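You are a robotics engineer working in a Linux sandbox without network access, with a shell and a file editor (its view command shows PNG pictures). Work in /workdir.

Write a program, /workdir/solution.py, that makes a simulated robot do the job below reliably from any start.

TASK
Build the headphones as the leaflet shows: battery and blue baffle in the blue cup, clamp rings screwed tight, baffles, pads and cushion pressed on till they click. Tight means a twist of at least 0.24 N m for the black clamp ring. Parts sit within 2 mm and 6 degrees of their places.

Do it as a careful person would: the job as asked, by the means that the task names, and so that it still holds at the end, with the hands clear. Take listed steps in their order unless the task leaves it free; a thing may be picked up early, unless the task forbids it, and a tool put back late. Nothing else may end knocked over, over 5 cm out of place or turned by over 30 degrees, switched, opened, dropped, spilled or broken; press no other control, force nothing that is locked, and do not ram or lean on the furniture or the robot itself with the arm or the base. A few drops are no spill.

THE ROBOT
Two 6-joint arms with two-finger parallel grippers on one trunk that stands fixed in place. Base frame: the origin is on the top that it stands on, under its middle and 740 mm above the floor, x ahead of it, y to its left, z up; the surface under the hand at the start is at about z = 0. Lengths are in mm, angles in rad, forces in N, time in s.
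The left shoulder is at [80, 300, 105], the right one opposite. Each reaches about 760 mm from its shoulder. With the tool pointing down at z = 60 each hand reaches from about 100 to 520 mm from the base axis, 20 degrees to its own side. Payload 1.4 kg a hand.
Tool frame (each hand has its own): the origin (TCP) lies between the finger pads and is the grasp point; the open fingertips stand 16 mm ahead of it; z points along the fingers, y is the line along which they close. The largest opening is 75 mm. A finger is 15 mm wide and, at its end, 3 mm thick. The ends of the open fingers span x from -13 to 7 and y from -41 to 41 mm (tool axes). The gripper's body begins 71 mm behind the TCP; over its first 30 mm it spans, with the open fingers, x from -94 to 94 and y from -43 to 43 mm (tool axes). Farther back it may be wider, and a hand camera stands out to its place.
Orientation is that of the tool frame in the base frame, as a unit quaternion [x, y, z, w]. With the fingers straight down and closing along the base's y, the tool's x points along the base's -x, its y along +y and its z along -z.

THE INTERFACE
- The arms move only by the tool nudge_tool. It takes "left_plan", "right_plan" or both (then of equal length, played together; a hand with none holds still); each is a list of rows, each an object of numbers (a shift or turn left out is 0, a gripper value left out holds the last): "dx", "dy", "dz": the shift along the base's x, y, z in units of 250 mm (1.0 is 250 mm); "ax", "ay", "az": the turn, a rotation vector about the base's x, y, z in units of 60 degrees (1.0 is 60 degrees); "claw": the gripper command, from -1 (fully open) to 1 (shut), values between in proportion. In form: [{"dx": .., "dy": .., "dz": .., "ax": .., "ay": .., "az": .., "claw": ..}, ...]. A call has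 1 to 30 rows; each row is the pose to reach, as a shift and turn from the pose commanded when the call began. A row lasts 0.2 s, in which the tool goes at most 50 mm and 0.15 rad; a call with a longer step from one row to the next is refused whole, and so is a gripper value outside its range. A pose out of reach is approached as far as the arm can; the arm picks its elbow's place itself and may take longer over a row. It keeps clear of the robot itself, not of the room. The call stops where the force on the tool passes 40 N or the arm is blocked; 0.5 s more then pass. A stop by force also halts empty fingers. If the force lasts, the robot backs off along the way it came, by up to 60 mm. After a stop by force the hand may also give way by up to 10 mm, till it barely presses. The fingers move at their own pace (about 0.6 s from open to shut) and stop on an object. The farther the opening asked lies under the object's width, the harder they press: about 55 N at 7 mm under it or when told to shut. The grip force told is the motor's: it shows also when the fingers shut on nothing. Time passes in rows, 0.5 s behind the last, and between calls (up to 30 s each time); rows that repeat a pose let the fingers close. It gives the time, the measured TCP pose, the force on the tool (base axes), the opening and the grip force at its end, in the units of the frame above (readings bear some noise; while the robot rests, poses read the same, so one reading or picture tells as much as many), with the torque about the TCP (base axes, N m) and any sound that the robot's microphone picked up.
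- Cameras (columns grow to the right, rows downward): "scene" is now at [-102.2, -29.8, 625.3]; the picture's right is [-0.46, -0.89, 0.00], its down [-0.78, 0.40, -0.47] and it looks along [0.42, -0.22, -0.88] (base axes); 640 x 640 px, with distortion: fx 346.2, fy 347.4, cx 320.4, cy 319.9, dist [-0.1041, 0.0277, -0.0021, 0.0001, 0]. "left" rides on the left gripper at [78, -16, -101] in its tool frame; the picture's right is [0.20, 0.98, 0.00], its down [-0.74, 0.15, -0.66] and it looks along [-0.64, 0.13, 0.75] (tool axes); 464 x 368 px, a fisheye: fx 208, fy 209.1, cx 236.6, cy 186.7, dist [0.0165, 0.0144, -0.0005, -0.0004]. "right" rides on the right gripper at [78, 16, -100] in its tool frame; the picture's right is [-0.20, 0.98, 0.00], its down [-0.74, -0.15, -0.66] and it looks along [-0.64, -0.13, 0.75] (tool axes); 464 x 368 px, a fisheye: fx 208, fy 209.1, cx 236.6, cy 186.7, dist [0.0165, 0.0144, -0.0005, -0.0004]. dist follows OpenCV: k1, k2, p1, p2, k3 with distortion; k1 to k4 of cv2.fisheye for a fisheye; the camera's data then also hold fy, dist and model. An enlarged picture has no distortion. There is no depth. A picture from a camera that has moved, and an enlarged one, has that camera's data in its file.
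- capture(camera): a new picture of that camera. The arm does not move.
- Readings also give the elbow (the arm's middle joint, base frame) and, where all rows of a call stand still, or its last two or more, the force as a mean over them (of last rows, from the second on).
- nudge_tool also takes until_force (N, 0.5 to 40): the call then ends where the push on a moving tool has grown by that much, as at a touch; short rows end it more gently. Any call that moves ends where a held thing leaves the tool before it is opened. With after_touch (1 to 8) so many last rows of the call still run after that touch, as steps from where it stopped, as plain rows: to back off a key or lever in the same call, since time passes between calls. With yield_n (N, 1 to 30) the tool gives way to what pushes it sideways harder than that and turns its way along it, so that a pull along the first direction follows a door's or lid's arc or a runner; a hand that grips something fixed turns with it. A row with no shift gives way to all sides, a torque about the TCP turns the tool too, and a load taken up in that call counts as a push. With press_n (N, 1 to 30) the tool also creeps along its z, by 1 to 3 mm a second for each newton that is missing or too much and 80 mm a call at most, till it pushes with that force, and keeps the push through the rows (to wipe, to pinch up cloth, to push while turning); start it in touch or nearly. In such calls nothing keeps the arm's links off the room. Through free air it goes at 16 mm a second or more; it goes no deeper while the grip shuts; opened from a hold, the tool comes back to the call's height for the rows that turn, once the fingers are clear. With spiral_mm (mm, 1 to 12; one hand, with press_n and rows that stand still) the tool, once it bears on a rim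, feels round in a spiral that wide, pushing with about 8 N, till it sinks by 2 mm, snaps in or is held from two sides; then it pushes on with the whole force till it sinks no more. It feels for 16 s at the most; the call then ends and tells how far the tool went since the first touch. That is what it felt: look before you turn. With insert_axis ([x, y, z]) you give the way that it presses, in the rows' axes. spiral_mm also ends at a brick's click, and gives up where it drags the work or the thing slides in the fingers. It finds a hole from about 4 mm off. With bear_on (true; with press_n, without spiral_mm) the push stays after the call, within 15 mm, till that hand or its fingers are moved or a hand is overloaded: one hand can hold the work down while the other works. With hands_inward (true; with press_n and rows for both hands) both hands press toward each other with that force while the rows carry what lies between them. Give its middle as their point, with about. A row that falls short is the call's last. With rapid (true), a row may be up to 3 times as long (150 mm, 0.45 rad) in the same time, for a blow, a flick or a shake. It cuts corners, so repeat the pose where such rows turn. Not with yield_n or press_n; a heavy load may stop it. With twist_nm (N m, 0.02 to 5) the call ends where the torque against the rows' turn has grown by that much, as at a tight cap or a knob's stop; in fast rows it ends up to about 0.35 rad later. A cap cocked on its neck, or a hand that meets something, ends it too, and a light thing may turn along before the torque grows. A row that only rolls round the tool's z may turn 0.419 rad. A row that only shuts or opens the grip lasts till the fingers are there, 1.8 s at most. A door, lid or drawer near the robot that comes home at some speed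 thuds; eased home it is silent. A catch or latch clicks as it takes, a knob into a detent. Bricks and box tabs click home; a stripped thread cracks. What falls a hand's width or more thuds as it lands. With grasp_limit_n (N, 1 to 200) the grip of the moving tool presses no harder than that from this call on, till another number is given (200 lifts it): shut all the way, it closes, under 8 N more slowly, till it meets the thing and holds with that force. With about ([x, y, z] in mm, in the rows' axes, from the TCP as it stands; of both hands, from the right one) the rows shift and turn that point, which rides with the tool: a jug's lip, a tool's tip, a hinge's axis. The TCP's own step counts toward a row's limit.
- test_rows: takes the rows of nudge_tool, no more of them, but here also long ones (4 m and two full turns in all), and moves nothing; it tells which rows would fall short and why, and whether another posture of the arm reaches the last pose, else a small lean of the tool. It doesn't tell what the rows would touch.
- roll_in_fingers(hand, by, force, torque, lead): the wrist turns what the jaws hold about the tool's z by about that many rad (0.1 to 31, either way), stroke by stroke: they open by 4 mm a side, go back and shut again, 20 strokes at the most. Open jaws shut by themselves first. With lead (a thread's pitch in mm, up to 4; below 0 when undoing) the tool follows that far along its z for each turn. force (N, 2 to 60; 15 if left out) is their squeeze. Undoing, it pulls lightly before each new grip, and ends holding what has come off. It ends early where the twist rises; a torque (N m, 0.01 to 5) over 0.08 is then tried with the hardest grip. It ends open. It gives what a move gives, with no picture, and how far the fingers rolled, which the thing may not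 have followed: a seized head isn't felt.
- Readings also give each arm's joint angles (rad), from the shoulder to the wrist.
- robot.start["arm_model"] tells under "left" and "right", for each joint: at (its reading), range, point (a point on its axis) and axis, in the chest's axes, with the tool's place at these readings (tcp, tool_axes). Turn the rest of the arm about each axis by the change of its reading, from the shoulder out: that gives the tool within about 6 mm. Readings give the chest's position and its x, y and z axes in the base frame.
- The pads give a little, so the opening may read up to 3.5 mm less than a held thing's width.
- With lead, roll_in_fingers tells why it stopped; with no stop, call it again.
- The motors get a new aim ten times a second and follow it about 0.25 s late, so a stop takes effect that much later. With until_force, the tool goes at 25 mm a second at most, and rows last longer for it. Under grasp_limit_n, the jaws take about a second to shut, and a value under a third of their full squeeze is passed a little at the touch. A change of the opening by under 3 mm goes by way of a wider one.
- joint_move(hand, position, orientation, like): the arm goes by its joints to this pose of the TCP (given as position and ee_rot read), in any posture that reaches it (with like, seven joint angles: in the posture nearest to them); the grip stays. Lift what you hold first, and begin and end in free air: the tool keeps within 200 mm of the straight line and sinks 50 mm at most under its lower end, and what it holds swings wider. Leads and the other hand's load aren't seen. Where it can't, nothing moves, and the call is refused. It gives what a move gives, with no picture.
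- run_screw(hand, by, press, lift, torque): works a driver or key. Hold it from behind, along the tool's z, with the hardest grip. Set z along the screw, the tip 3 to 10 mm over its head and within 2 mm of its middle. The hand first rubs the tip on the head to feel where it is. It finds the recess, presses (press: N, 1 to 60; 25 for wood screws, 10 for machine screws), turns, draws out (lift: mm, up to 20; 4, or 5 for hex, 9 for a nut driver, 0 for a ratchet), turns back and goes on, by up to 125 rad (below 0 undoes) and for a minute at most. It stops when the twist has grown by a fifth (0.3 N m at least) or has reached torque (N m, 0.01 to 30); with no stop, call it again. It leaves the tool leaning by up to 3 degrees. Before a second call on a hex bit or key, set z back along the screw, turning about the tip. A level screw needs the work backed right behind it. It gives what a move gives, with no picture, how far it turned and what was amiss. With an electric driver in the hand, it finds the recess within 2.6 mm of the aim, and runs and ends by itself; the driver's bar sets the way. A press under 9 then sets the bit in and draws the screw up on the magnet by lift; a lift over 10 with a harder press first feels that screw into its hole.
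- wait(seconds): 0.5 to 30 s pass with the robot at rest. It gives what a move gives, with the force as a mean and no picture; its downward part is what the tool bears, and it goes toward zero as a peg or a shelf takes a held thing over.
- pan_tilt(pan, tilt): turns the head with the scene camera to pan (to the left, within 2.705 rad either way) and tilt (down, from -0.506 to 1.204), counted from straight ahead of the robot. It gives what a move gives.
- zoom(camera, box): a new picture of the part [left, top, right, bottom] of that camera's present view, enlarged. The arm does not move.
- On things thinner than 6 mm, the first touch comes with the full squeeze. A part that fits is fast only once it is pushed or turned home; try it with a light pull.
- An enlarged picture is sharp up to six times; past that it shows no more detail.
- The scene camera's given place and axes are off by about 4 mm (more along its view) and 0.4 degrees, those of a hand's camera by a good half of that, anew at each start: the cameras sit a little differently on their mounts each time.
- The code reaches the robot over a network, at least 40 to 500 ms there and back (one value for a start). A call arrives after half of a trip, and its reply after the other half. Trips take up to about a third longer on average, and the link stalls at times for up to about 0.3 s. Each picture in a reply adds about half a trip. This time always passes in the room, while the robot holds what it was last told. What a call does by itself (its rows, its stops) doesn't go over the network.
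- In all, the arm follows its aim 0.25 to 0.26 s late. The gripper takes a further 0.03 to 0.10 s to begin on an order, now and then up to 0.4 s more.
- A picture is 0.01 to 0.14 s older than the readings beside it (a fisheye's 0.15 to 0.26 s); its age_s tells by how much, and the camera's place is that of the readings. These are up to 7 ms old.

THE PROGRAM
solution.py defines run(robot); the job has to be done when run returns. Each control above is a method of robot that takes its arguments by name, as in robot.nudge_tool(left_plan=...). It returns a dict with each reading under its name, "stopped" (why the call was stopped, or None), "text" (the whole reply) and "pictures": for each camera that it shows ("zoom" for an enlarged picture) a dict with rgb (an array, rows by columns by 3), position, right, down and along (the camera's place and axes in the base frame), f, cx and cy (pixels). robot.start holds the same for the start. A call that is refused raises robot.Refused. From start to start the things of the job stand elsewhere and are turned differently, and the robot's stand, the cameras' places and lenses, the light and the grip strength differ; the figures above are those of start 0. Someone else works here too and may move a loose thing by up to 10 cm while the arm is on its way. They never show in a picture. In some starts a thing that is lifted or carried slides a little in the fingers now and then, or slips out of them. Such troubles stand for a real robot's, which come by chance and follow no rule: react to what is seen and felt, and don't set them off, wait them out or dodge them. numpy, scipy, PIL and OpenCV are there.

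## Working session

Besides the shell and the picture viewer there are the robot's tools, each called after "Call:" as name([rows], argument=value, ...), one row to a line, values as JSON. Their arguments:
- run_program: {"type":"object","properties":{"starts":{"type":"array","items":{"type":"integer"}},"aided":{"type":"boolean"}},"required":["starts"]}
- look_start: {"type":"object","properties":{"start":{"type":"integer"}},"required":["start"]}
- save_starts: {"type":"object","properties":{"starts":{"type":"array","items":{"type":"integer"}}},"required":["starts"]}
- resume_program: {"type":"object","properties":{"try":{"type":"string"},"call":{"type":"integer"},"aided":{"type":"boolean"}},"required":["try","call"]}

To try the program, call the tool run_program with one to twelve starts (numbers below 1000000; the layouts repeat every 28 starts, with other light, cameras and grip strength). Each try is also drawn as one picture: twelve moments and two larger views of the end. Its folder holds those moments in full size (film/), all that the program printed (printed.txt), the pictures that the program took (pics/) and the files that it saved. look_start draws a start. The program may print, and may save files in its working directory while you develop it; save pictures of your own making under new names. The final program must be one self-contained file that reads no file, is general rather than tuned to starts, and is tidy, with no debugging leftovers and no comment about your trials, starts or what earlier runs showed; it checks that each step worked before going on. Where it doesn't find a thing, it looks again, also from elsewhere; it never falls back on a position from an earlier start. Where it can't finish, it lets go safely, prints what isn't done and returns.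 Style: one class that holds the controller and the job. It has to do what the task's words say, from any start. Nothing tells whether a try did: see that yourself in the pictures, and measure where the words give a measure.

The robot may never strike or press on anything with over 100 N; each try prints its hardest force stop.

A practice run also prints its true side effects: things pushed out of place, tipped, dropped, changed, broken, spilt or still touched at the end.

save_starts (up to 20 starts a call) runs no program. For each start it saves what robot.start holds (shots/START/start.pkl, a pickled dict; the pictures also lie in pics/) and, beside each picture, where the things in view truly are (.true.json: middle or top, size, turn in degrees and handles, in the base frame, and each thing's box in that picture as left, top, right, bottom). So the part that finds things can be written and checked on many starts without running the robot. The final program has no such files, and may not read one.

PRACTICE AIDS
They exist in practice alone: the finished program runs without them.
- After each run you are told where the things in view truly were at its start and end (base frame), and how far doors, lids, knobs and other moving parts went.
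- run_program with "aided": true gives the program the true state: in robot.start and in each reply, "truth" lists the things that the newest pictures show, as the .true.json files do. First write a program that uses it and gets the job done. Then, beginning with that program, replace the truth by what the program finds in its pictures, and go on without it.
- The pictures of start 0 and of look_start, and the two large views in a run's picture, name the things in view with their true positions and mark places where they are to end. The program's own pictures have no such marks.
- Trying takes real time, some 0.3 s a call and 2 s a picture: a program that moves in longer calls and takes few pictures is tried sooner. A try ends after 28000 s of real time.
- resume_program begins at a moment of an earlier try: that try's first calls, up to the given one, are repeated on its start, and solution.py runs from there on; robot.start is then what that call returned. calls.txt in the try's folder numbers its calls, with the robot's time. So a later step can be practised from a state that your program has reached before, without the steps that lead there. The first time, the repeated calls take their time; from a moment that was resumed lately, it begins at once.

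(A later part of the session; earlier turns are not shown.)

```bash
cd /workdir; cat src/30_vision.py src/40_kin.py src/50_arm.py
```

```text
# ---------------------------------------------------------------- vision

RAY = np.array([.4, .8, 1.3, 2, 3, 4.5, 6.5, 9, 12, 15, 18, 21, 25, 29, 34, 40, 48, 58, 70])
RAY = np.r_[-RAY[::-1], 0, RAY]
FIRM = 6                                                    # the colour step, per pixel, of an edge that counts in full


def camera_pose(lens):
    return axes_pose(lens['position'], [lens[axis] for axis in ('right', 'down', 'along')])


def project(view, points):
    """Pixels of world points in a view."""
    x, y, z = np.moveaxis(carry(inv(view.pose), points), -1, 0)
    lens = view.lens
    if lens.get('model') == 'fisheye':
        r = np.hypot(x, y) + 1e-9
        angle = np.arctan2(r, z)
        gain = angle * np.polyval([*lens['dist'][::-1], 1], angle ** 2) / r
        x, y = x * gain, y * gain
    else:
        x, y = x / np.maximum(z, 1), y / np.maximum(z, 1)
    if lens.get('model') == 'radial':
        k1, k2, p1, p2, k3 = lens['dist']
        r2 = np.minimum(x * x + y * y, 2.5)
        gain = np.polyval([k3, k2, k1, 1], r2)
        x, y = x * gain + 2 * p1 * x * y + p2 * (r2 + 2 * x * x), y * gain + p1 * (r2 + 2 * y * y) + 2 * p2 * x * y
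    return np.stack([lens['f'] * x + lens['cx'], lens.get('fy', lens['f']) * y + lens['cy']], -1)


def sample(image, pixels):
    flat = pixels.astype(np.float32).reshape(-1, pixels.shape[-2], 2)
    values = cv2.remap(image, flat[..., 0], flat[..., 1], cv2.INTER_LINEAR, borderMode=cv2.BORDER_REPLICATE)
    return values.reshape(pixels.shape[:-1] + image.shape[2:])


def in_frame(view, pixels, margin=3):
    return ((pixels > margin) & (pixels < np.array(view.rgb.shape[1::-1]) - 1 - margin)).all(-1)


def blocker(model, T):
    return lambda points: distances(model, carry(inv(T), points)).min(0) - .5


def unblocked(view, points):
    """Which world points none of the view's blockers (signed distance functions) hides."""
    toward = unit(view.pose[:3, 3] - points)
    rays = points[:, None] + toward[:, None] * np.r_[1.5:60:2.5, 60:120:5, 120:250:8][:, None]
    free = np.ones(len(points), bool)
    for gaps in view.blockers:
        free &= gaps(rays).min(1) > .4
    return free


def outline(view, model, T, most=400):
    """The edges of a shape at pose T that show: rows of (point, tangent, colour step across the edge)."""
    edges = model.edges[np.linspace(0, len(model.edges) - 1, min(len(model.edges), 2 * most)).astype(int)]
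    core, tangent, face1, face2, rho = np.split(edges, [3, 6, 9, 12], axis=1)
    sight = unit(core - carry(inv(T), view.pose[:3, 3]))
    side = unit(np.cross(tangent, sight))
    flip = np.where(dot(side, face1 + face2) < 0, -1, 1)[:, None]
    side, tangent = side * flip, tangent * flip
    keep = (rho[:, 0] == 0) | (np.minimum(dot(side, face1), dot(side, face2)) > -.02)
    point, tangent, side, sight = (core + rho * side)[keep], tangent[keep], side[keep], sight[keep]
    rays = (point[:, None] + side[:, None] * np.array([[-.5], [.06], [.5]]))[:, :, None]
    gaps = distances(model, rays + sight[:, None, None] * RAY[:, None])
    inside = gaps.min(0) < 0
    first, hit = inside.argmax(-1), inside.any(-1)
    tint = model.tints[np.take_along_axis(gaps.argmin(0), first[..., None], -1)[..., 0]] * hit[..., None]
    rows = np.c_[point, tangent, unit(tint[:, 0] - tint[:, 2])][~hit[:, 1] | (RAY[first[:, 1]] > -.7)]
    world = carry(T, rows[:, :3])
    return rows[in_frame(view, project(view, world)) & unblocked(view, world)]


def edge_pixels(view, rows, T):
    """Pixels of outline rows, and the unit normals there that point away from the solid."""
    pixels = project(view, carry(T, rows[:, :3]))
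    along = unit(project(view, carry(T, rows[:, :3] + .1 * rows[:, 3:6])) - pixels)
    return pixels, np.c_[along[:, 1], -along[:, 0]]


def contrast(step, expected):
    """How strongly a colour step agrees with the expected one (any step counts where none is expected)."""
    return np.where(expected.any(-1), dot(step, expected), norm(step, axis=-1) * .58)


def find_edges(view, rows, T, reach):
    """The best edge within reach pixels of each outline point: its pixel, its normal and its strength."""
    pixels, normal = edge_pixels(view, rows, T)
    offsets = np.arange(-reach - 1.5, reach + 1.51, .5)
    colours = sample(view.rgb, pixels[:, None] + offsets[:, None] * normal[:, None])
    strength = contrast(colours[:, :-2] - colours[:, 2:], rows[:, None, 6:9])
    before, here, after = strength[:, :-2], strength[:, 1:-1], strength[:, 2:]
    offsets = offsets[2:-2]
    peaks = np.maximum(here, 0) * ((here >= before) & (here >= after))
    best = np.arange(len(rows)), (np.sqrt(peaks) * np.exp(-(offsets / reach) ** 2 / 2)).argmax(1)
    bend = np.minimum(before[best] - 2 * here[best] + after[best], -1e-6)
    offset = offsets[best[1]] + .5 * np.clip(.5 * (before[best] - after[best]) / bend, -1, 1)
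    return pixels + offset[:, None] * normal, normal, peaks[best]


def fit(view, model, start, prior, reaches=(8, 5, 3, 2, 1.5), mean=None, most=400):
    """Refines the pose of a shape on the edges of a view.  prior is the covariance of its twist about mean."""
    mean = start if mean is None else mean
    x, weight = twist(inv(mean) @ start), inv(prior)
    nudges = np.diag([.01] * 3 + [1e-4] * 3)
    for turn, reach in enumerate(reaches):
        T = mean @ pose(x[:3], x[3:])
        if turn % 2 == 0:
            rows = model(view, T) if callable(model) else outline(view, model, T, most)
        if len(rows) < 12:
            return Record(pose=start, score=0., count=0, info=np.zeros((6, 6)))
        found, normal, strength = find_edges(view, rows, T, reach)
        ok = strength > 1.5
        trials = np.array([carry(mean @ pose(y[:3], y[3:]), rows[ok, :3]) for y in [x, *(x + nudges)]])
        misses = dot(project(view, trials) - found[ok], normal[ok])
        miss, slope = misses[0], (misses[1:] - misses[0]).T / np.diag(nudges)
        for width in reach, reach / 2, reach / 4, reach / 4:
            trust = 1 / (1 + (miss / max(width, .4)) ** 2) / max(width, 1) ** 2
            info = slope.T @ (slope * trust[:, None])
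            step = -np.linalg.solve(info + weight, slope.T @ (trust * miss) + weight @ x)
            x, miss = x + step, miss + slope @ step
    count = np.minimum(strength[ok] / FIRM, 1) @ (abs(miss) < .8)
    return Record(pose=mean @ pose(x[:3], x[3:]), score=count / len(rows), count=count, info=info)


def slide(view, model, T, reach):
    """The pose, shifted across the line of sight by up to reach mm, at which the outline meets most edges, and how
    well it does there."""
    rows = model(view, T) if callable(model) else outline(view, model, T, 110)
    if len(rows) < 12:
        return T, 0.
    middle = carry(T, rows[:, :3].mean(0))
    sight = unit(middle - view.pose[:3, 3])
    across = view.pose[:3, :2].T - np.outer(view.pose[:3, :2].T @ sight, sight)
    slope = (project(view, middle + across) - project(view, middle)).T
    reach = reach * norm(slope, axis=0).mean()
    stride = max(1, round(reach / 20))
    if stride not in view.softened:
        view.softened[stride] = cv2.GaussianBlur(view.rgb, (0, 0), stride)
    pixels, normal = edge_pixels(view, rows, T)
    steps = np.arange(-reach, reach + .1, stride)
    shifts = np.stack(np.meshgrid(steps, steps), -1).reshape(-1, 1, 2)
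    inner, outer = (sample(view.softened[stride], pixels + shifts + side * normal) for side in (-stride, stride))
    merit = np.clip(contrast(inner - outer, rows[:, 6:9]) / 8, -1, 1).mean(1)
    return pose(np.linalg.solve(slope, shifts[merit.argmax(), 0]) @ across) @ T, merit.max()


def locate(view, kind, guesses, reach, sigmas):
    """Fits a part to a view, from the likeliest of some guesses at its pose, each good to reach mm and to sigmas."""
    prior = spread(*sigmas[:5], sigmas[5] if kind.symmetry < ROUND else 1e-4)
    guesses = [T for T in guesses if kind.symmetry < ROUND or unit(view.pose[:3, 3] - T[:3, 3]) @ T[:3, 2] > .3] or guesses
    starts = sorted((slide(view, kind.model, T, reach) for T in guesses), key=lambda start: -start[1])
    fits = [(fit(view, kind.model, T, prior, reaches, most=150), T)
            for T, _ in starts[:4 + len(starts) // 15] for reaches in ((10, 7, 5, 3, 2, 1.5), (4, 3, 2, 1.5))]
    best, T = max(fits, key=lambda entry: entry[0].score)
    return fit(view, kind.model, best.pose, prior, (3, 2, 1.5), mean=T)


def favour(view, kind, found, T, sigmas):
    """The fit of a part that keeps within sigmas of a pose to be expected, unless the fit found is clearly better."""
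    bound = fit(view, kind.model, T, spread(*sigmas), (6, 4, 3, 2, 1.5))
    return bound if bound.score > found.score - .1 else found


def levelled(kind, T):
    """The pose of a part turned about its middle till it lies flat."""
    return pose(carry(T, kind.middle)) @ yaw(np.arctan2(T[1, 0] - T[0, 1], T[0, 0] + T[1, 1])) @ pose(-kind.middle)


def on_board(board, points):
    return (abs(carry(inv(board), points)[..., :2] - GROUND.solids[0].box[:2].mean(1))
            < np.diff(GROUND.solids[0].box[:2])[:, 0] / 2).all(-1)


def likely_spots(view, kind, points, board=None):
    """Points, the best first, whose colour against that round them is a part's; with how much it is, up to 1."""
    angles = np.arange(12) * pi / 6
    inner, outer = (points[:, None] + radius * np.c_[np.cos(angles), np.sin(angles), 0 * angles]
                    for radius in (kind.girth, kind.radius * 1.1 + 6))
    expected = kind.colour if board is None else kind.colour - TABLE * ~on_board(board, outer)[..., None]
    step = np.log(sample(view.rgb, project(view, inner)) + 12) - np.log(sample(view.rgb, project(view, outer)) + 12)
    miss, whole = (norm(v - .8 * v.mean(-1, keepdims=True), axis=-1) for v in (step - expected, expected))
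    likeness = np.sort(1 - miss / (whole + .03), axis=1)[:, 3:].mean(1)
    while len(points) and likeness.max() > .45:
        near = norm(points - points[likeness.argmax()], axis=1) < kind.radius * 1.5
        yield points[near & (likeness > .8 * likeness.max())].mean(0), likeness.max()
        likeness[near] = 0


# ---------------------------------------------------------------- kinematics

JOINTS = [0, 1, 3, 4, 5, 6]                                 # the real ones among the seven angles read
SLACK = np.array([5, 12, 12, 6, 6, 6]) * 1e-3               # how far friction keeps each joint behind its command
STIFFNESS = np.array([90, 90, 90, 10, 10, 10]) * 1e3        # of the joints, in N mm a rad
LEVER = np.array([1, 1, 1, 150, 150, 150])                  # weighs turns against shifts


def make_chain(model, chest):
    points, axes = np.array(model['point'])[JOINTS] + chest, unit(np.array(model['axis'], float)[JOINTS])
    screws = np.zeros((6, 4, 4))
    screws[:, :3, :3] = np.cross(np.eye(3), axes[:, None])
    screws[:, :3, 3] = np.cross(points, axes)
    return Record(points=points, axes=axes, screws=screws, at=np.array(model['at'])[JOINTS], base=points[0, :2],
                  limits=np.array(model['range'])[JOINTS], tool=axes_pose(model['tcp'] + chest, model['tool_axes']))


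def link_poses(chain, q):
    angles = (np.asarray(q) - chain.at)[..., None, None]
    links = np.eye(4) + np.sin(angles) * chain.screws + (1 - np.cos(angles)) * (chain.screws @ chain.screws)
    for joint in range(1, 6):
        links[..., joint, :, :] = links[..., joint - 1, :, :] @ links[..., joint, :, :]
    return links, dot(links[..., :3, :3], chain.points[:, None]) + links[..., :3, 3]


def forward(chain, q, jacobian=False):
    """Tool poses at joint angles (one set or many)."""
    links, points = link_poses(chain, q)
    T = links[..., 5, :, :] @ chain.tool
    if not jacobian:
        return T
    axes = dot(links[..., :3, :3], chain.axes[:, None])
    return T, np.swapaxes(np.concatenate([np.cross(axes, T[..., None, :3, 3] - points), axes], -1), -1, -2)


def skeleton(chain, q):
    """Points along the middle of an arm's links."""
    points = link_poses(chain, q)[1]
    return np.concatenate([points[..., :-1, :] + share * np.diff(points, axis=-2) for share in np.arange(1, 7) / 6], -2)


def inverse(chain, T, q=None):
    """Joint angles for tool poses, and how far they stay inside their limits (below 0: out of reach)."""
    rounds = 14 if q is None else 7
    if q is None:
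        x, y = np.moveaxis(T[..., :2, 3] - 130 * T[..., :2, 2] - chain.base, -1, 0)
        q = np.zeros(x.shape + (6,)) + [0, .6, 1.2, 1, pi / 2, 0]
        q[..., 0] = np.arctan2(y, x) * np.sign(chain.axes[0, 2])
    for _ in range(rounds):
        here, slope = forward(chain, q, True)
        miss, slope = change(here, T) * LEVER, slope * LEVER[:, None]
        back = np.swapaxes(slope, -1, -2)
        step = np.linalg.solve(back @ slope + 10 * np.eye(6), back @ miss[..., None])[..., 0]
        q = q + step / np.maximum(1, abs(step).max(-1, keepdims=True) / .6)
    room = np.minimum(q - chain.limits[:, 0], chain.limits[:, 1] - q).min(-1)
    return q, np.where(norm(miss, axis=-1) < .5, room, -1)


# ---------------------------------------------------------------- the controller and the job

Setback = RuntimeError                                      # a step didn't work; it is tried anew from a fresh look

# An arm's error is: joint offsets (6), a shift of its base (3), and a local rest at the tool (6).
ARM_SIGMAS = [.015] * 3 + [.05] * 3 + [5, 5, 3] + [.7] * 3 + [.003] * 3


class HeadphoneBuilder:
    def __init__(self, robot):
        self.robot = robot
        self.readings = robot.start
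        self.error = np.zeros(33)           # of both arms, then the frame's shift and turn between its blocks
        self.doubt = np.zeros((33, 33))     # the covariance of these
        self.arms = [self.make_arm('left', 1, slice(0, 15)), self.make_arm('right', -1, slice(15, 30))]
        self.read(robot.start)
        self.board = None                   # where the frame's middle was first seen
        self.loose = []                     # the parts found that aren't built in yet
        self.models = dict(BARE)            # the shape of each place with what it holds
        self.steps = list(STEPS)            # what is left to do
        self.clicked = False
        self.shunned = []                   # (arm, tool pose) that didn't work in this step

    def make_arm(self, name, side, span):
        start = self.robot.start
        chain = make_chain(start['arm_model'][name], np.array(start['chest position']))
        lens = start['pictures'][name]
        tie = np.eye(15)                    # the base shift makes up for most of what the offsets do to the tool
        tie[6:9, :6] = -forward(chain, chain.at, True)[1][:3]
        self.doubt[span, span] = tie @ spread(*ARM_SIGMAS) @ tie.T
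        return Record(name=name, side=side, span=span, chain=chain, lens=lens, aim=None, adrift=True, q=None,
                      mount=inv(self.read_pose(name)) @ camera_pose(lens), lead=np.zeros(6), opening=75.,
                      part=None, held=None, width=None, calibrated=False)

    # ------------------------------------------------------------ readings

    def read_pose(self, name):
        turn = Rotation.from_quat(self.readings[name + '_ee_rot']).as_rotvec()
        return pose(self.readings[name + '_position'], turn)

    def read(self, reply):
        """Takes in a reply.  The tool's position is told more finely than the joints, so it refines them."""
        self.readings = reply
        for arm in self.arms:
            q = np.array(reply[arm.name + '_joint angles'])[JOINTS]
            here, slope = forward(arm.chain, q, True)
            arm.q = q + np.linalg.pinv(slope[:3]) @ (reply[arm.name + '_position'] - here[:3, 3])
            arm.opening = reply[arm.name + '_grip_width']

    def call(self, control, **arguments):
        try:
            reply = getattr(self.robot, control)(**arguments)
        except self.robot.Refused as refusal:
            raise Setback(f'{control} was refused: {refusal}')
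        if 'left_position' in reply:
            self.read(reply)
        heard = str(reply.get('heard'))
        if 'snap' in heard or 'pop' in heard:
            self.clicked = heard.rfind('snap') > heard.rfind('pop')
        return reply

    def tool(self, arm, q=None, error=None):
        """True pose of the tool at joint readings."""
        q, error = arm.q if q is None else q, (self.error if error is None else error)[arm.span]
        return pose(error[6:9]) @ forward(arm.chain, q + error[:6]) @ pose(error[9:12], error[12:])

    def joints(self, arm, T, near=None):
        """Joint readings at which the tool truly has the poses T, and the room left to the joints' limits."""
        error = self.error[arm.span]
        T = pose(-error[6:9]) @ T @ inv(pose(error[9:12], error[12:]))
        q, room = inverse(arm.chain, T, None if near is None else near + error[:6])
        q = q - error[:6]
        return q, np.minimum(room, np.minimum(q - arm.chain.limits[:, 0], arm.chain.limits[:, 1] - q).min(-1))

    def place_pose(self, place, error=None):
        x, y, angle = (self.error if error is None else error)[30:]
        return self.board @ pose((x, y, 0), (0, 0, angle)) @ PLACES[place]

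    # ------------------------------------------------------------ motion

    def rows(self, arm, poses):
        steps = change(arm.aim, poses)
        for last, turn in zip(steps[:-1, 3:], steps[1:, 3:]):
            if norm(turn - last) > pi:      # past half a turn, keep going the same way round
                turn -= 2 * pi * unit(turn)
        steps /= [250] * 3 + [pi / 3] * 3
        return [dict(zip(('dx', 'dy', 'dz', 'ax', 'ay', 'az'), step.tolist())) for step in steps]

    def anchor(self, arm):
        """Makes the commanded pose known again, where the arm is; only in free air."""
        T = forward(arm.chain, arm.q)
        self.call('joint_move', hand=arm.name, position=T[:3, 3].tolist(),
                  orientation=Rotation.from_matrix(T[:3, :3]).as_quat().tolist())
        arm.aim, arm.adrift = T, False

    def command(self, arm, commands, opening=None, **options):
        """Plays joint commands, one to a row.  Tells whether a twist ended them; any other stop is a setback."""
        poses = []
        for T in forward(arm.chain, np.clip(commands, *(arm.chain.limits + [.004, -.004]).T)):
            last = poses[-1] if poses else arm.aim
            step = change(last, T)
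            count = int(max(norm(step[:3]) / 48, norm(step[3:]) / .145)) + 1
            poses += [moved(last, step * (k + 1) / count) for k in range(count)]
        while poses:
            turned = norm(change(arm.aim, np.array(poses[:30]))[:, 3:], axis=1)
            count = int(np.cumprod(turned < 2.9).sum())
            rows = self.rows(arm, np.array(poses[:count]))
            if opening is not None:
                rows[0]['claw'] = claw(opening)
            reply = self.call('nudge_tool', **{arm.name + '_plan': rows}, **options)
            arm.aim, poses = poses[count - 1], poses[count:]
            if reply['stopped'] or any('out of reach' in key for key in reply):
                arm.aim = forward(arm.chain, arm.q)
                if 'torque grew' in str(reply['stopped']):
                    return True
                arm.adrift = True
                raise Setback(f'the {arm.name} arm stopped short: {reply["stopped"] or "out of reach"}')
        return False

    def follow(self, arm, path, opening=None, push=0., **options):
        """Takes the joints along a path, each led by as much as friction holds it back and as much as it yields
        while the tool presses down with push N."""
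        commands, last = [], arm.q
        for q, yielding in zip(path, forward(arm.chain, path, True)[1][:, 2] / STIFFNESS):
            arm.lead = np.clip(arm.lead + (q - last) / .0008, -1, 1)
            commands.append(q + arm.lead * SLACK * .7 - push * yielding)
            last = q
        return self.command(arm, np.array(commands), opening, **options)

    def trace(self, arm, poses):
        """Joint path from here through tool poses."""
        path = [arm.q]
        for T in poses:
            path.append(self.joints(arm, T, path[-1])[0])
        return np.array(path[1:])

    def glide(self, arm, T, speed, opening=None):
        """Moves straight, at speed mm a row and slower at the end."""
        start = self.tool(arm)
        step = change(start, T)
        count = int(norm(step * LEVER) / speed * 1.5) + 1
        shares = np.sin(np.arange(1, count + 1) / count * pi / 2)
        self.follow(arm, self.trace(arm, [moved(start, step * share) for share in shares]), opening)

    def settle(self, arm, T, tolerance=1.):
        """Creeps on to a tool pose if the fingertips aren't within tolerance of their place."""
        for _ in range(2):
            if norm((carry(self.tool(arm), TIP) - carry(T, TIP)) * [1, 1, .6]) > tolerance:
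                self.follow(arm, self.trace(arm, [T, T]))

    def relax(self, arm):
        """Stops pressing."""
        arm.lead = np.zeros(6)
        self.command(arm, np.array([arm.q] * 2))

    def wiggle(self, arm, T, top, bottom):
        """Sinks slowly from top to bottom mm over a tool pose while the soft wrist circles, less so at the end.
        That shakes off much of the joints' friction, and lets a part find its way past a rim."""
        heights = np.arange(top, bottom, -.3)
        angles, radii = np.arange(len(heights)) * 2 * pi / 5, np.interp(heights - bottom, (3.5, 5), (1, 2.2))
        path = self.trace(arm, [pose((0, 0, z)) @ T for z in heights])
        levers = norm(forward(arm.chain, path[0], True)[1][:2, 3:5], axis=0)
        arm.lead = np.clip((path[-1] - path[0]) / .002, -1, 1) * [1, 1, 1, 0, 0, 1]
        path[:, 3:5] += np.c_[np.cos(angles), np.sin(angles)] * radii[:, None] / levers
        self.command(arm, path + arm.lead * SLACK * .4)

    def jaws(self, arm, opening, force=200):
        """Moves the fingers alone."""
        self.call('nudge_tool', **{arm.name + '_plan': [{'claw': claw(opening)}]}, grasp_limit_n=force)
```

```bash
cd /workdir; cat src/60_plan.py src/70_look.py
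```

```text
    # ------------------------------------------------------------ planning

    def obstacles(self, but=None):
        """Shapes and poses of everything that stands on the board or the table."""
        things = [(FIXTURES, self.board)] + [(self.models[place], self.place_pose(place)) for place in PLACES]
        things += [(POCKET, self.place_pose(place)) for place in TINT]
        return things + [(part.kind.model, part.pose) for part in self.loose if part is not but]

    def clearance(self, points, but=None):
        """Least distances of sets of points from the table and the board, and from the things on them."""
        ground = np.minimum(points[..., 2], distances(GROUND, carry(inv(self.board), points))[0]).min(-1)
        gaps = np.full(points.shape[:-1], 20.)
        low = points[..., 2] < 100
        for model, T in self.obstacles(but):
            local = carry(inv(T), points[low])
            near = norm(local[:, :2], axis=1) < model.reach + 20
            gap = np.full(len(local), 20.)
            gap[near] = distances(model, local[near]).min(0)
            gaps[low] = np.minimum(gaps[low], gap)
        return ground, gaps.min(-1)

    def lack(self, points, but=None, margin=12):
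        """How much higher points would have to be to pass over everything."""
        posts = [np.c_[carry(T, model.cylinders[:, [0, 1, 3]]), model.cylinders[:, 2]]
                 + [0, 0, model.reach * np.sin(tilt(T)), 0] for model, T in self.obstacles(but)]
        posts, points = np.vstack(posts), points[points[..., 2] < 110]
        over = norm(points[:, None, :2] - posts[:, :2], axis=-1) < posts[:, 3] + margin
        return np.max(np.maximum((over * posts[:, 2]).max(1), BOARD_TOP + 4) + margin - points[:, 2], initial=-99)

    def leeway(self, arm, q):
        """Least distance of an arm at joint angles from the leaflet and the sides of the room."""
        hand, links = carry(self.tool(arm, q), hand_points(75)), skeleton(arm.chain, q)
        return np.min([distances(model, carry(inv(T), points)).min(0).min(-1) - girth
                       for model, T in ((ROOM, self.board), (LEAFLET, self.board @ LEAFLET_AT))
                       for points, girth in ((hand, 0), (links, 45))], 0)

    def strain(self, arm, poses, rise, opening, but=None, snug=False):
        """How awkward tool poses are to take, coming from rise mm higher.  From HOPELESS on, they won't do."""
        q, room = self.joints(arm, poses)
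        room = np.minimum(room, self.joints(arm, pose((0, 0, rise)) @ poses, q)[1])
        cost = np.full(len(poses), np.inf)
        ok = room > .04
        if ok.any():
            poses, q, room = poses[ok], q[ok], room[ok]
            points = carry(poses, hand_points(opening))
            ground, gap = self.clearance(points, but)
            near = norm(points[..., :2] - arm.chain.base, axis=-1).min(-1)
            out = norm(poses[:, :2, 3] - arm.chain.base, axis=-1)
            hits = np.max([.5 - ground, (.2 if snug else 1.2) - gap, 45 - near, 12 - self.leeway(arm, q)], 0)
            terms = [(6 - gap) / (4 if snug else 2), (130 - near) / 30, (.25 - room) / .15, (out - 380) / 80,
                     tilt(poses @ pose(turn=(pi, 0, 0))) / .4, abs(q[:, 5]) / 2.5]
            terms += [3 - norm(change(T, poses) * LEVER, axis=1) / 25 for other, T in self.shunned if other is arm]
            cost[ok] = np.square(np.maximum(terms, 0)).sum(0) + (hits > 0) * (HOPELESS + 10 * hits)
        return cost

    def options(self, kind, start, goal, but):
        """Ways to pick a part up at start and set it down at goal, best first."""
        turns, found = symmetries(kind), []
        for arm in self.arms:
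            for grip, width in kind.grips:
                if max(tilt(start @ grip), tilt(goal @ grip)) > 1.1:
                    continue
                holds = np.array([turn @ grip_pose(grip, pitch) for pitch in PITCHES for turn in turns])
                picks = self.strain(arm, start @ holds, 35, width + 10, but).reshape(len(PITCHES), -1)
                if picks.min() < HOPELESS:
                    places = self.strain(arm, goal @ holds, kind.entry + 20, width + 3, but, True)
                    costs = (picks + places.reshape(len(PITCHES), -1).min(1, keepdims=True)).ravel()
                    found += [Record(arm=arm, hold=hold, width=width, pick=pick, cost=cost, pose=start @ hold, rise=40)
                              for hold, pick, cost in zip(holds, picks.ravel(), costs) if cost < HOPELESS]
        return sorted(found, key=lambda option: option.cost)

    def rest(self, kind, T):
        """A pose raised or lowered until the part lies on the board or the table."""
        points = carry(T, kind.skin)
        over = distances(GROUND, carry(inv(self.board), points) * [1, 1, 0] - [0, 0, 6]) < 0
        ground = (over * (BOARD_TOP + GROUND.cylinders[:, 3:])).max(0)
        return pose((0, 0, (ground - points[:, 2]).max())) @ T

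    def free_spots(self, part):
        """Points of the board with room for a part and the fingers round it, the nearest to the part first."""
        spots = carry(self.board, np.array([(x, y, 0) for x in range(-120, 120, 20) for y in range(-340, 341, 20)]))
        room = np.min([(norm(spots[:, None, :2] - carry(T, model.cylinders[:, [0, 1, 3]])[:, :2], axis=-1)
                        - model.cylinders[:, 2]).min(1) for model, T in self.obstacles(part)], 0)
        spots = spots[room > min(part.kind.radius + 22, np.sort(room)[-12])]
        return spots[norm(spots - part.pose[:3, 3], axis=1).argsort()]

    def stopover(self, part, goal):
        """A pose on the board to which one grip can bring a part and from which another can take it to its goal.
        A part on its side is first brought to its next lean."""
        kind, found = part.kind, []
        lean = kind.leans[int(tilt(part.pose) > 1.15 and len(kind.leans) > 1)]
        spots = self.free_spots(part)
        spots = spots[np.linspace(0, len(spots) - 1, 14).astype(int)]
        for spot in spots:
            for angle in np.arange(8) * pi / 4 if kind.symmetry < ROUND else [0]:
                T = self.rest(kind, pose(spot) @ yaw(angle) @ pose(turn=(0, lean, 0)) @ pose(-kind.middle))
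                first = self.options(kind, part.pose, pose((0, 0, 1.5)) @ T, part)
                second = first and self.options(kind, T, goal, part)
                if second:
                    found.append((first[0].cost + second[0].cost + norm(spot - part.pose[:3, 3]) / 300, T))
        if not found:
            raise Setback(f'no way to bring the {part.name} to its place')
        return min(found, key=lambda entry: entry[0])[1]

    def route(self, arm, goal, pull):
        """Joint path up, across over everything and down to the joint angles goal.  Its middle is drawn toward the
        arm's base by pull mm."""
        ends = np.array([arm.q, goal])
        body = hand_points(max(arm.opening, 40))
        if arm.part:
            body = np.vstack([body, carry(arm.held, arm.part.kind.skin[::len(arm.part.kind.skin) // 80 + 1])])
        tips = self.tool(arm, ends)
        tops, raised_tips = ends, tips.copy()
        for _ in range(2):
            between = self.tool(arm, np.linspace(*tops, 20))
            length = norm(change(between[:-1], between[1:]) * LEVER * [1, 1, 1, 2, 2, 2], axis=1).sum()
            shares = np.linspace(0, 1, int((length + abs(pull)) / 28) + 2)
            shares = (shares + (1 - np.cos(shares * pi)) / 2)[:, None] / 2
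            across = tops[0] + shares * (tops[1] - tops[0])
            level = self.tool(arm, across)
            level[:, :2, 3] -= pull * np.sin(shares * pi) * unit(level[:, :2, 3] - arm.chain.base)
            level[:, 2, 3] = tips[:, 2, 3].min()
            height = level[0, 2, 3] + self.lack(carry(level, body), arm.part)
            raised_tips[:, 2, 3] = np.maximum(tips[:, 2, 3], height)
            level[:, 2, 3] = raised_tips[0, 2, 3] + shares[:, 0] * np.diff(raised_tips[:, 2, 3])
            across = np.clip(self.joints(arm, level, across)[0], *(arm.chain.limits + [.02, -.02]).T)
            tops = across[[0, -1]]
        up, down = (np.linspace(a, b, 2 + int(rise / 20))[1:] for a, b, rise in
                    zip((arm.q, tops[1]), (tops[0], goal), (raised_tips - tips)[:, 2, 3]))
        return np.vstack([up, across[1:], down])

    def plan(self, arm, T, then=None):
        """A joint path to a tool pose (from which the pose then is in reach), or None if there is no clear one."""
        goal, room = self.joints(arm, T)
        last = [goal] if then is None else [goal, self.joints(arm, then, goal)[0]]
        for pull in (0, 80, -80, 160) if room > 0 else ():
            path = self.route(arm, goal, pull)
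            leeway = self.leeway(arm, path)
            if leeway.min() < min(25, leeway[0] - 3, leeway[-1] - 3):
                continue
            probes = np.vstack([path[:-1:len(path) // 12 + 1], last])
            text = self.call('test_rows', **{arm.name + '_plan': self.rows(arm, forward(arm.chain, probes))})['text']
            if 'fall short' not in text:
                return path
            if 'no clear posture' in text:
                break
        self.shunned.append((arm, T if then is None else then))
        return None

    def travel(self, choices, opening=None):
        """Goes over the first of some choices (of an arm and a pose for it) to which there is a way, as far above it
        as that choice's rise, and returns it."""
        failed = []
        for choice in choices:
            arm = choice.arm
            if any(arm is other.arm and norm(change(other.pose, choice.pose) * LEVER) < 48 for other in failed):
                continue
            self.make_way(arm)
            path = self.plan(arm, backed_off(choice.pose, choice.rise), choice.pose)
            if path is not None:
                self.follow(arm, path, opening)
                return choice
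            failed.append(choice)
            if len(failed) > 20:
                break
        raise Setback('no way for the arm to get there')

    def ranked(self, arm, poses, costs, rise=0):
        return [Record(arm=arm, pose=poses[k], cost=costs[k], rise=rise) for k in costs.argsort() if costs[k] < np.inf]

    def park(self, arm):
        """Draws an arm back to its side, as far as the room allows."""
        out = np.clip(arm.side * self.board[1, 3] + 170, 0, 230)
        at = arm.chain.base + [np.sqrt(230 ** 2 - out ** 2), arm.side * out]
        T = pose((*at, 110), (0, 0, arm.side * np.arcsin(out / 230))) @ grip_pose(np.eye(4), 0)
        if norm(change(self.tool(arm), T)[:3]) > 30:
            path = self.plan(arm, T)
            if path is None:
                raise Setback(f'no way back for the {arm.name} arm')
            self.follow(arm, path, None if arm.part else 75)

    def make_way(self, arm):
        for other in self.arms:
            if other is not arm:
                self.park(other)

    def hover(self, arms, point, distances=(65,), roll=0.):
        """Brings one of some arms to where its camera sees a point well, its wrist rolled by about roll."""
        poses = np.array([pose(point) @ yaw(k * pi / 8) @ grip_pose(np.eye(4), pitch) @ pose((0, 0, -distance))
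                          for distance in distances for pitch in np.arange(-3, 4) / 4 for k in range(16)])
        choices = []
        for arm in arms:
            costs = self.strain(arm, pose((0, 0, -20)) @ poses, 20, 75) + norm(poses[:, :3, 3] - point, axis=1) / 40
            costs += np.square((self.joints(arm, poses)[0][:, 5] - roll) / (.4 if roll else 2))
            choices += self.ranked(arm, poses, np.where(costs < HOPELESS, costs, np.inf))
        return self.travel(sorted(choices, key=lambda choice: choice.cost), 75).arm


    # ------------------------------------------------------------ looking

    def picture(self, camera, view, point=None, radius=None):
        """A new picture from the camera of a view: all of it, or enlarged on a ball round a point."""
        if point is None:
            lens = self.call('capture', camera=camera)['pictures'][camera]
        else:
            size = np.array(view.lens['rgb'].shape[1::-1])
            half = min(radius * view.lens['f'] / norm(point - view.pose[:3, 3]), size.min() / 2)
            middle = np.clip(project(view, point), half, size - half)
            box = np.r_[middle - half, middle + half].round().astype(int).tolist()
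            lens = self.call('zoom', camera=camera, box=box)['pictures']['zoom']
        return Record(lens=lens, pose=camera_pose(lens) if camera == 'scene' else view.pose, blockers=[],
                      softened={}, rgb=cv2.GaussianBlur(lens['rgb'].astype(np.float32), (0, 0), .7))

    def look(self, arm, point=None, radius=None):
        """A picture from a hand."""
        T, opening = self.tool(arm), arm.opening
        view = self.picture(arm.name, Record(lens=arm.lens, pose=T @ arm.mount), point, radius)
        view.blockers = [lambda points: hand_distance(carry(inv(T), points), opening) - .6]
        return view

    def face(self, point):
        """Turns the head toward a point and takes a picture."""
        x, y, z = point - self.robot.start['pictures']['scene']['position'] * [1, 0, 1]
        self.call('pan_tilt', pan=float(np.arctan2(y, x + 60)), tilt=float(min(np.arctan2(-z, np.hypot(x, y)), 1.2)))
        return self.picture('scene', None)

    def find_fingers(self, arm):
        """Corrects the camera's place on the hand by where it sees the open fingertips."""
        T, rows = self.tool(arm), tip_outline(75)
        view = self.look(arm, carry(T, TIP / 2), 52)
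        start = slide(view, lambda *_: rows, T, 8)[0]
        found = fit(view, lambda *_: rows, start, spread(3, 3, 3, .003, .003, .003), (5, 3, 2, 1.5), mean=T)
        if found.score > .6:
            arm.mount = inv(found.pose) @ view.pose
        return found.score > .6

    def forget(self, arm, share):
        """The local rest of an arm's error changes as the arm moves: lets go of a share of it."""
        local, keep = slice(arm.span.stop - 6, arm.span.stop), np.ones(33)
        keep[local] = 1 - share
        self.error, self.doubt = self.error * keep, self.doubt * np.outer(keep, keep)
        self.doubt[local, local] += spread(*ARM_SIGMAS[9:]) * (1 - (1 - share) ** 2)

    def fix(self, arm, view, place):
        """Corrects the errors of an arm and of the frame by where the arm's view shows a place."""
        T, model, tool = self.place_pose(place), self.models[place], self.tool(arm)
        slope = np.array([twist(inv(T) @ tool @ inv(self.tool(arm, error=error)) @ self.place_pose(place, error))
                          for error in self.error + 1e-4 * np.eye(33)]).T / 1e-4
        prior = slope @ self.doubt @ slope.T
        reach, sight = 5 + 2 * np.sqrt(prior[0, 0] + prior[1, 1]), unit(T[:3, 3] - view.pose[:3, 3])
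        depths = (-8, 0, 8) if reach > 15 else (0,)
        starts = [T] + [slide(view, model, pose(sight * depth) @ T, reach)[0] for depth in depths]
        found = max((fit(view, model, start, prior * 4, reaches, mean=T) for start in starts
                     for reaches in ((8, 5, 3, 2, 1.5), (3, 2, 1.5))), key=lambda found: found.score)
        if found.score < .45 or found.count < 30:
            return False
        found = fit(view, model, found.pose, prior, (2, 1.5), mean=T)
        gain = self.doubt @ slope.T @ inv(prior)
        self.error = self.error + gain @ twist(inv(T) @ found.pose)
        self.doubt = self.doubt - gain @ (prior - inv(inv(prior) + found.info)) @ gain.T
        view.pose = self.tool(arm) @ arm.mount
        return True

    def calibrate(self, arm):
        """Learns how an arm and its camera truly stand, from views of the cups in several postures."""
        near, far = sorted(TINT, key=lambda place: norm(self.place_pose(place)[:2, 3] - arm.chain.base))
        fingers, fixes = False, 0
        for place, roll in (near, .01), (far, .8), (near, -.9), (far, -.5), (near, .6):
            point = carry(self.place_pose(place), OVER)
            try:
                self.hover([arm], point, (65, 110, 170), roll)
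            except Setback:
                self.recover()
                continue
            fingers = fingers or self.find_fingers(arm)
            self.forget(arm, 1)
            fixes += fingers and self.fix(arm, self.look(arm, point, 60 if fixes else 85), place)
            if fixes == 3:
                arm.calibrated = True
                return
        raise Setback(f'the {arm.name} hand does not make out the cups')

    def surroundings(self, part):
        """What may hide a part."""
        return [blocker(model, T) for model, T in self.obstacles(part)[1:] if norm(T[:3, 3] - middle(part)) < 110]

    def see(self, arm, part):
        """Finds a loose part from close by.  Returns its pose as the arm sees it."""
        kind = part.kind
        view = self.look(arm, middle(part), kind.radius + 22)
        view.blockers += self.surroundings(part)
        guesses = [part.pose] + ([] if part.sure else self.guesses(kind, middle(part)))
        found = locate(view, kind, guesses, 14, (5, 5, 4, .06, .06, .15))
        if found.score < .45:
            self.drop(part)
            self.search(self.look(arm), self.table_points(middle(part) - 130, middle(part) + 130))
            raise Setback(f'the {part.name} is not where it was')
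        if tilt(found.pose) < .1:
            found = favour(view, kind, found, levelled(kind, found.pose), (5, 5, 5, .003, .003, .05))
        seen = aligned(kind, found.pose, part.pose)
        lying = self.rest(kind, seen)
        propped = (seen - lying)[2, 3] > 10 or any(self.lies_at(part, place) for place in PLACES)
        part.pose, part.sure, part.merit = seen if propped else lying, True, 2
        return seen

    def lies_at(self, part, place):
        return norm((middle(part) - self.place_pose(place)[:3, 3])[:2]) < 35

    def feel(self, arm):
        if abs(arm.opening + 1 - arm.width) > 5:
            raise Setback(f'the {arm.part.name} is not in the fingers')

    def check_hold(self, arm, view):
        """Notices if the part in a hand sits otherwise than was thought."""
        self.feel(arm)
        part = arm.part
        part.pose = self.tool(arm) @ arm.held
        view.blockers += self.surroundings(part)
        found = locate(view, part.kind, [part.pose], 6, (1.5, 1.5, 1.5, .05, .05, .05))
        if found.score > .35 and favour(view, part.kind, found, part.pose, (.1, .1, .1, .002, .002, .002)) is found:
            part.pose, arm.held = found.pose, inv(self.tool(arm)) @ found.pose

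    def sight(self, arm, place, share):
        """Looks at a place and at the part held over it.  Returns the tool's pose at which that part is seated."""
        kind = arm.part.kind
        self.forget(arm, share)
        view = self.look(arm, carry(self.place_pose(place), OVER), 90 if place == 'band' else 60)
        self.check_hold(arm, view)
        view.blockers[1:] = [blocker(kind.model, arm.part.pose)]
        if not self.fix(arm, view, place) and share == 1:
            self.doubt[30:, 30:] += spread(2, 2, .02)
            raise Setback(f'the place of the {arm.part.name} is not to be made out')
        return aligned(kind, self.place_pose(place) @ kind.seat, self.tool(arm) @ arm.held) @ inv(arm.held)

    def examine(self, arm, part, place):
        """Finds how a part lies at its place.  Tells whether it is seated there."""
        kind = part.kind
        self.forget(arm, .7)
        view = self.look(arm, carry(self.place_pose(place), OVER), 90 if place == 'band' else 60)
        view.blockers.append(blocker(kind.model, part.pose))
        self.fix(arm, view, place)
        view.blockers[1:] = self.surroundings(part)
        seat = aligned(kind, self.place_pose(place) @ kind.seat @ pose((0, 0, kind.proud)), part.pose)
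        found = locate(view, kind, [part.pose, seat, pose((0, 0, kind.entry)) @ seat], 6, (2, 2, 2, .05, .05, .05))
        found = favour(view, kind, found, seat, (1, 1, .05, .002, .002, .02))
        part.pose, part.sure = found.pose, found.score > .4
        off = change(aligned(kind, seat, found.pose), found.pose)
        slack = 1.5 if kind.clicks and self.clicked else 1
        return part.sure and max(norm(off[:2]) / kind.play, off[2] / 1.2, norm(off[3:]) / .06) < slack
```

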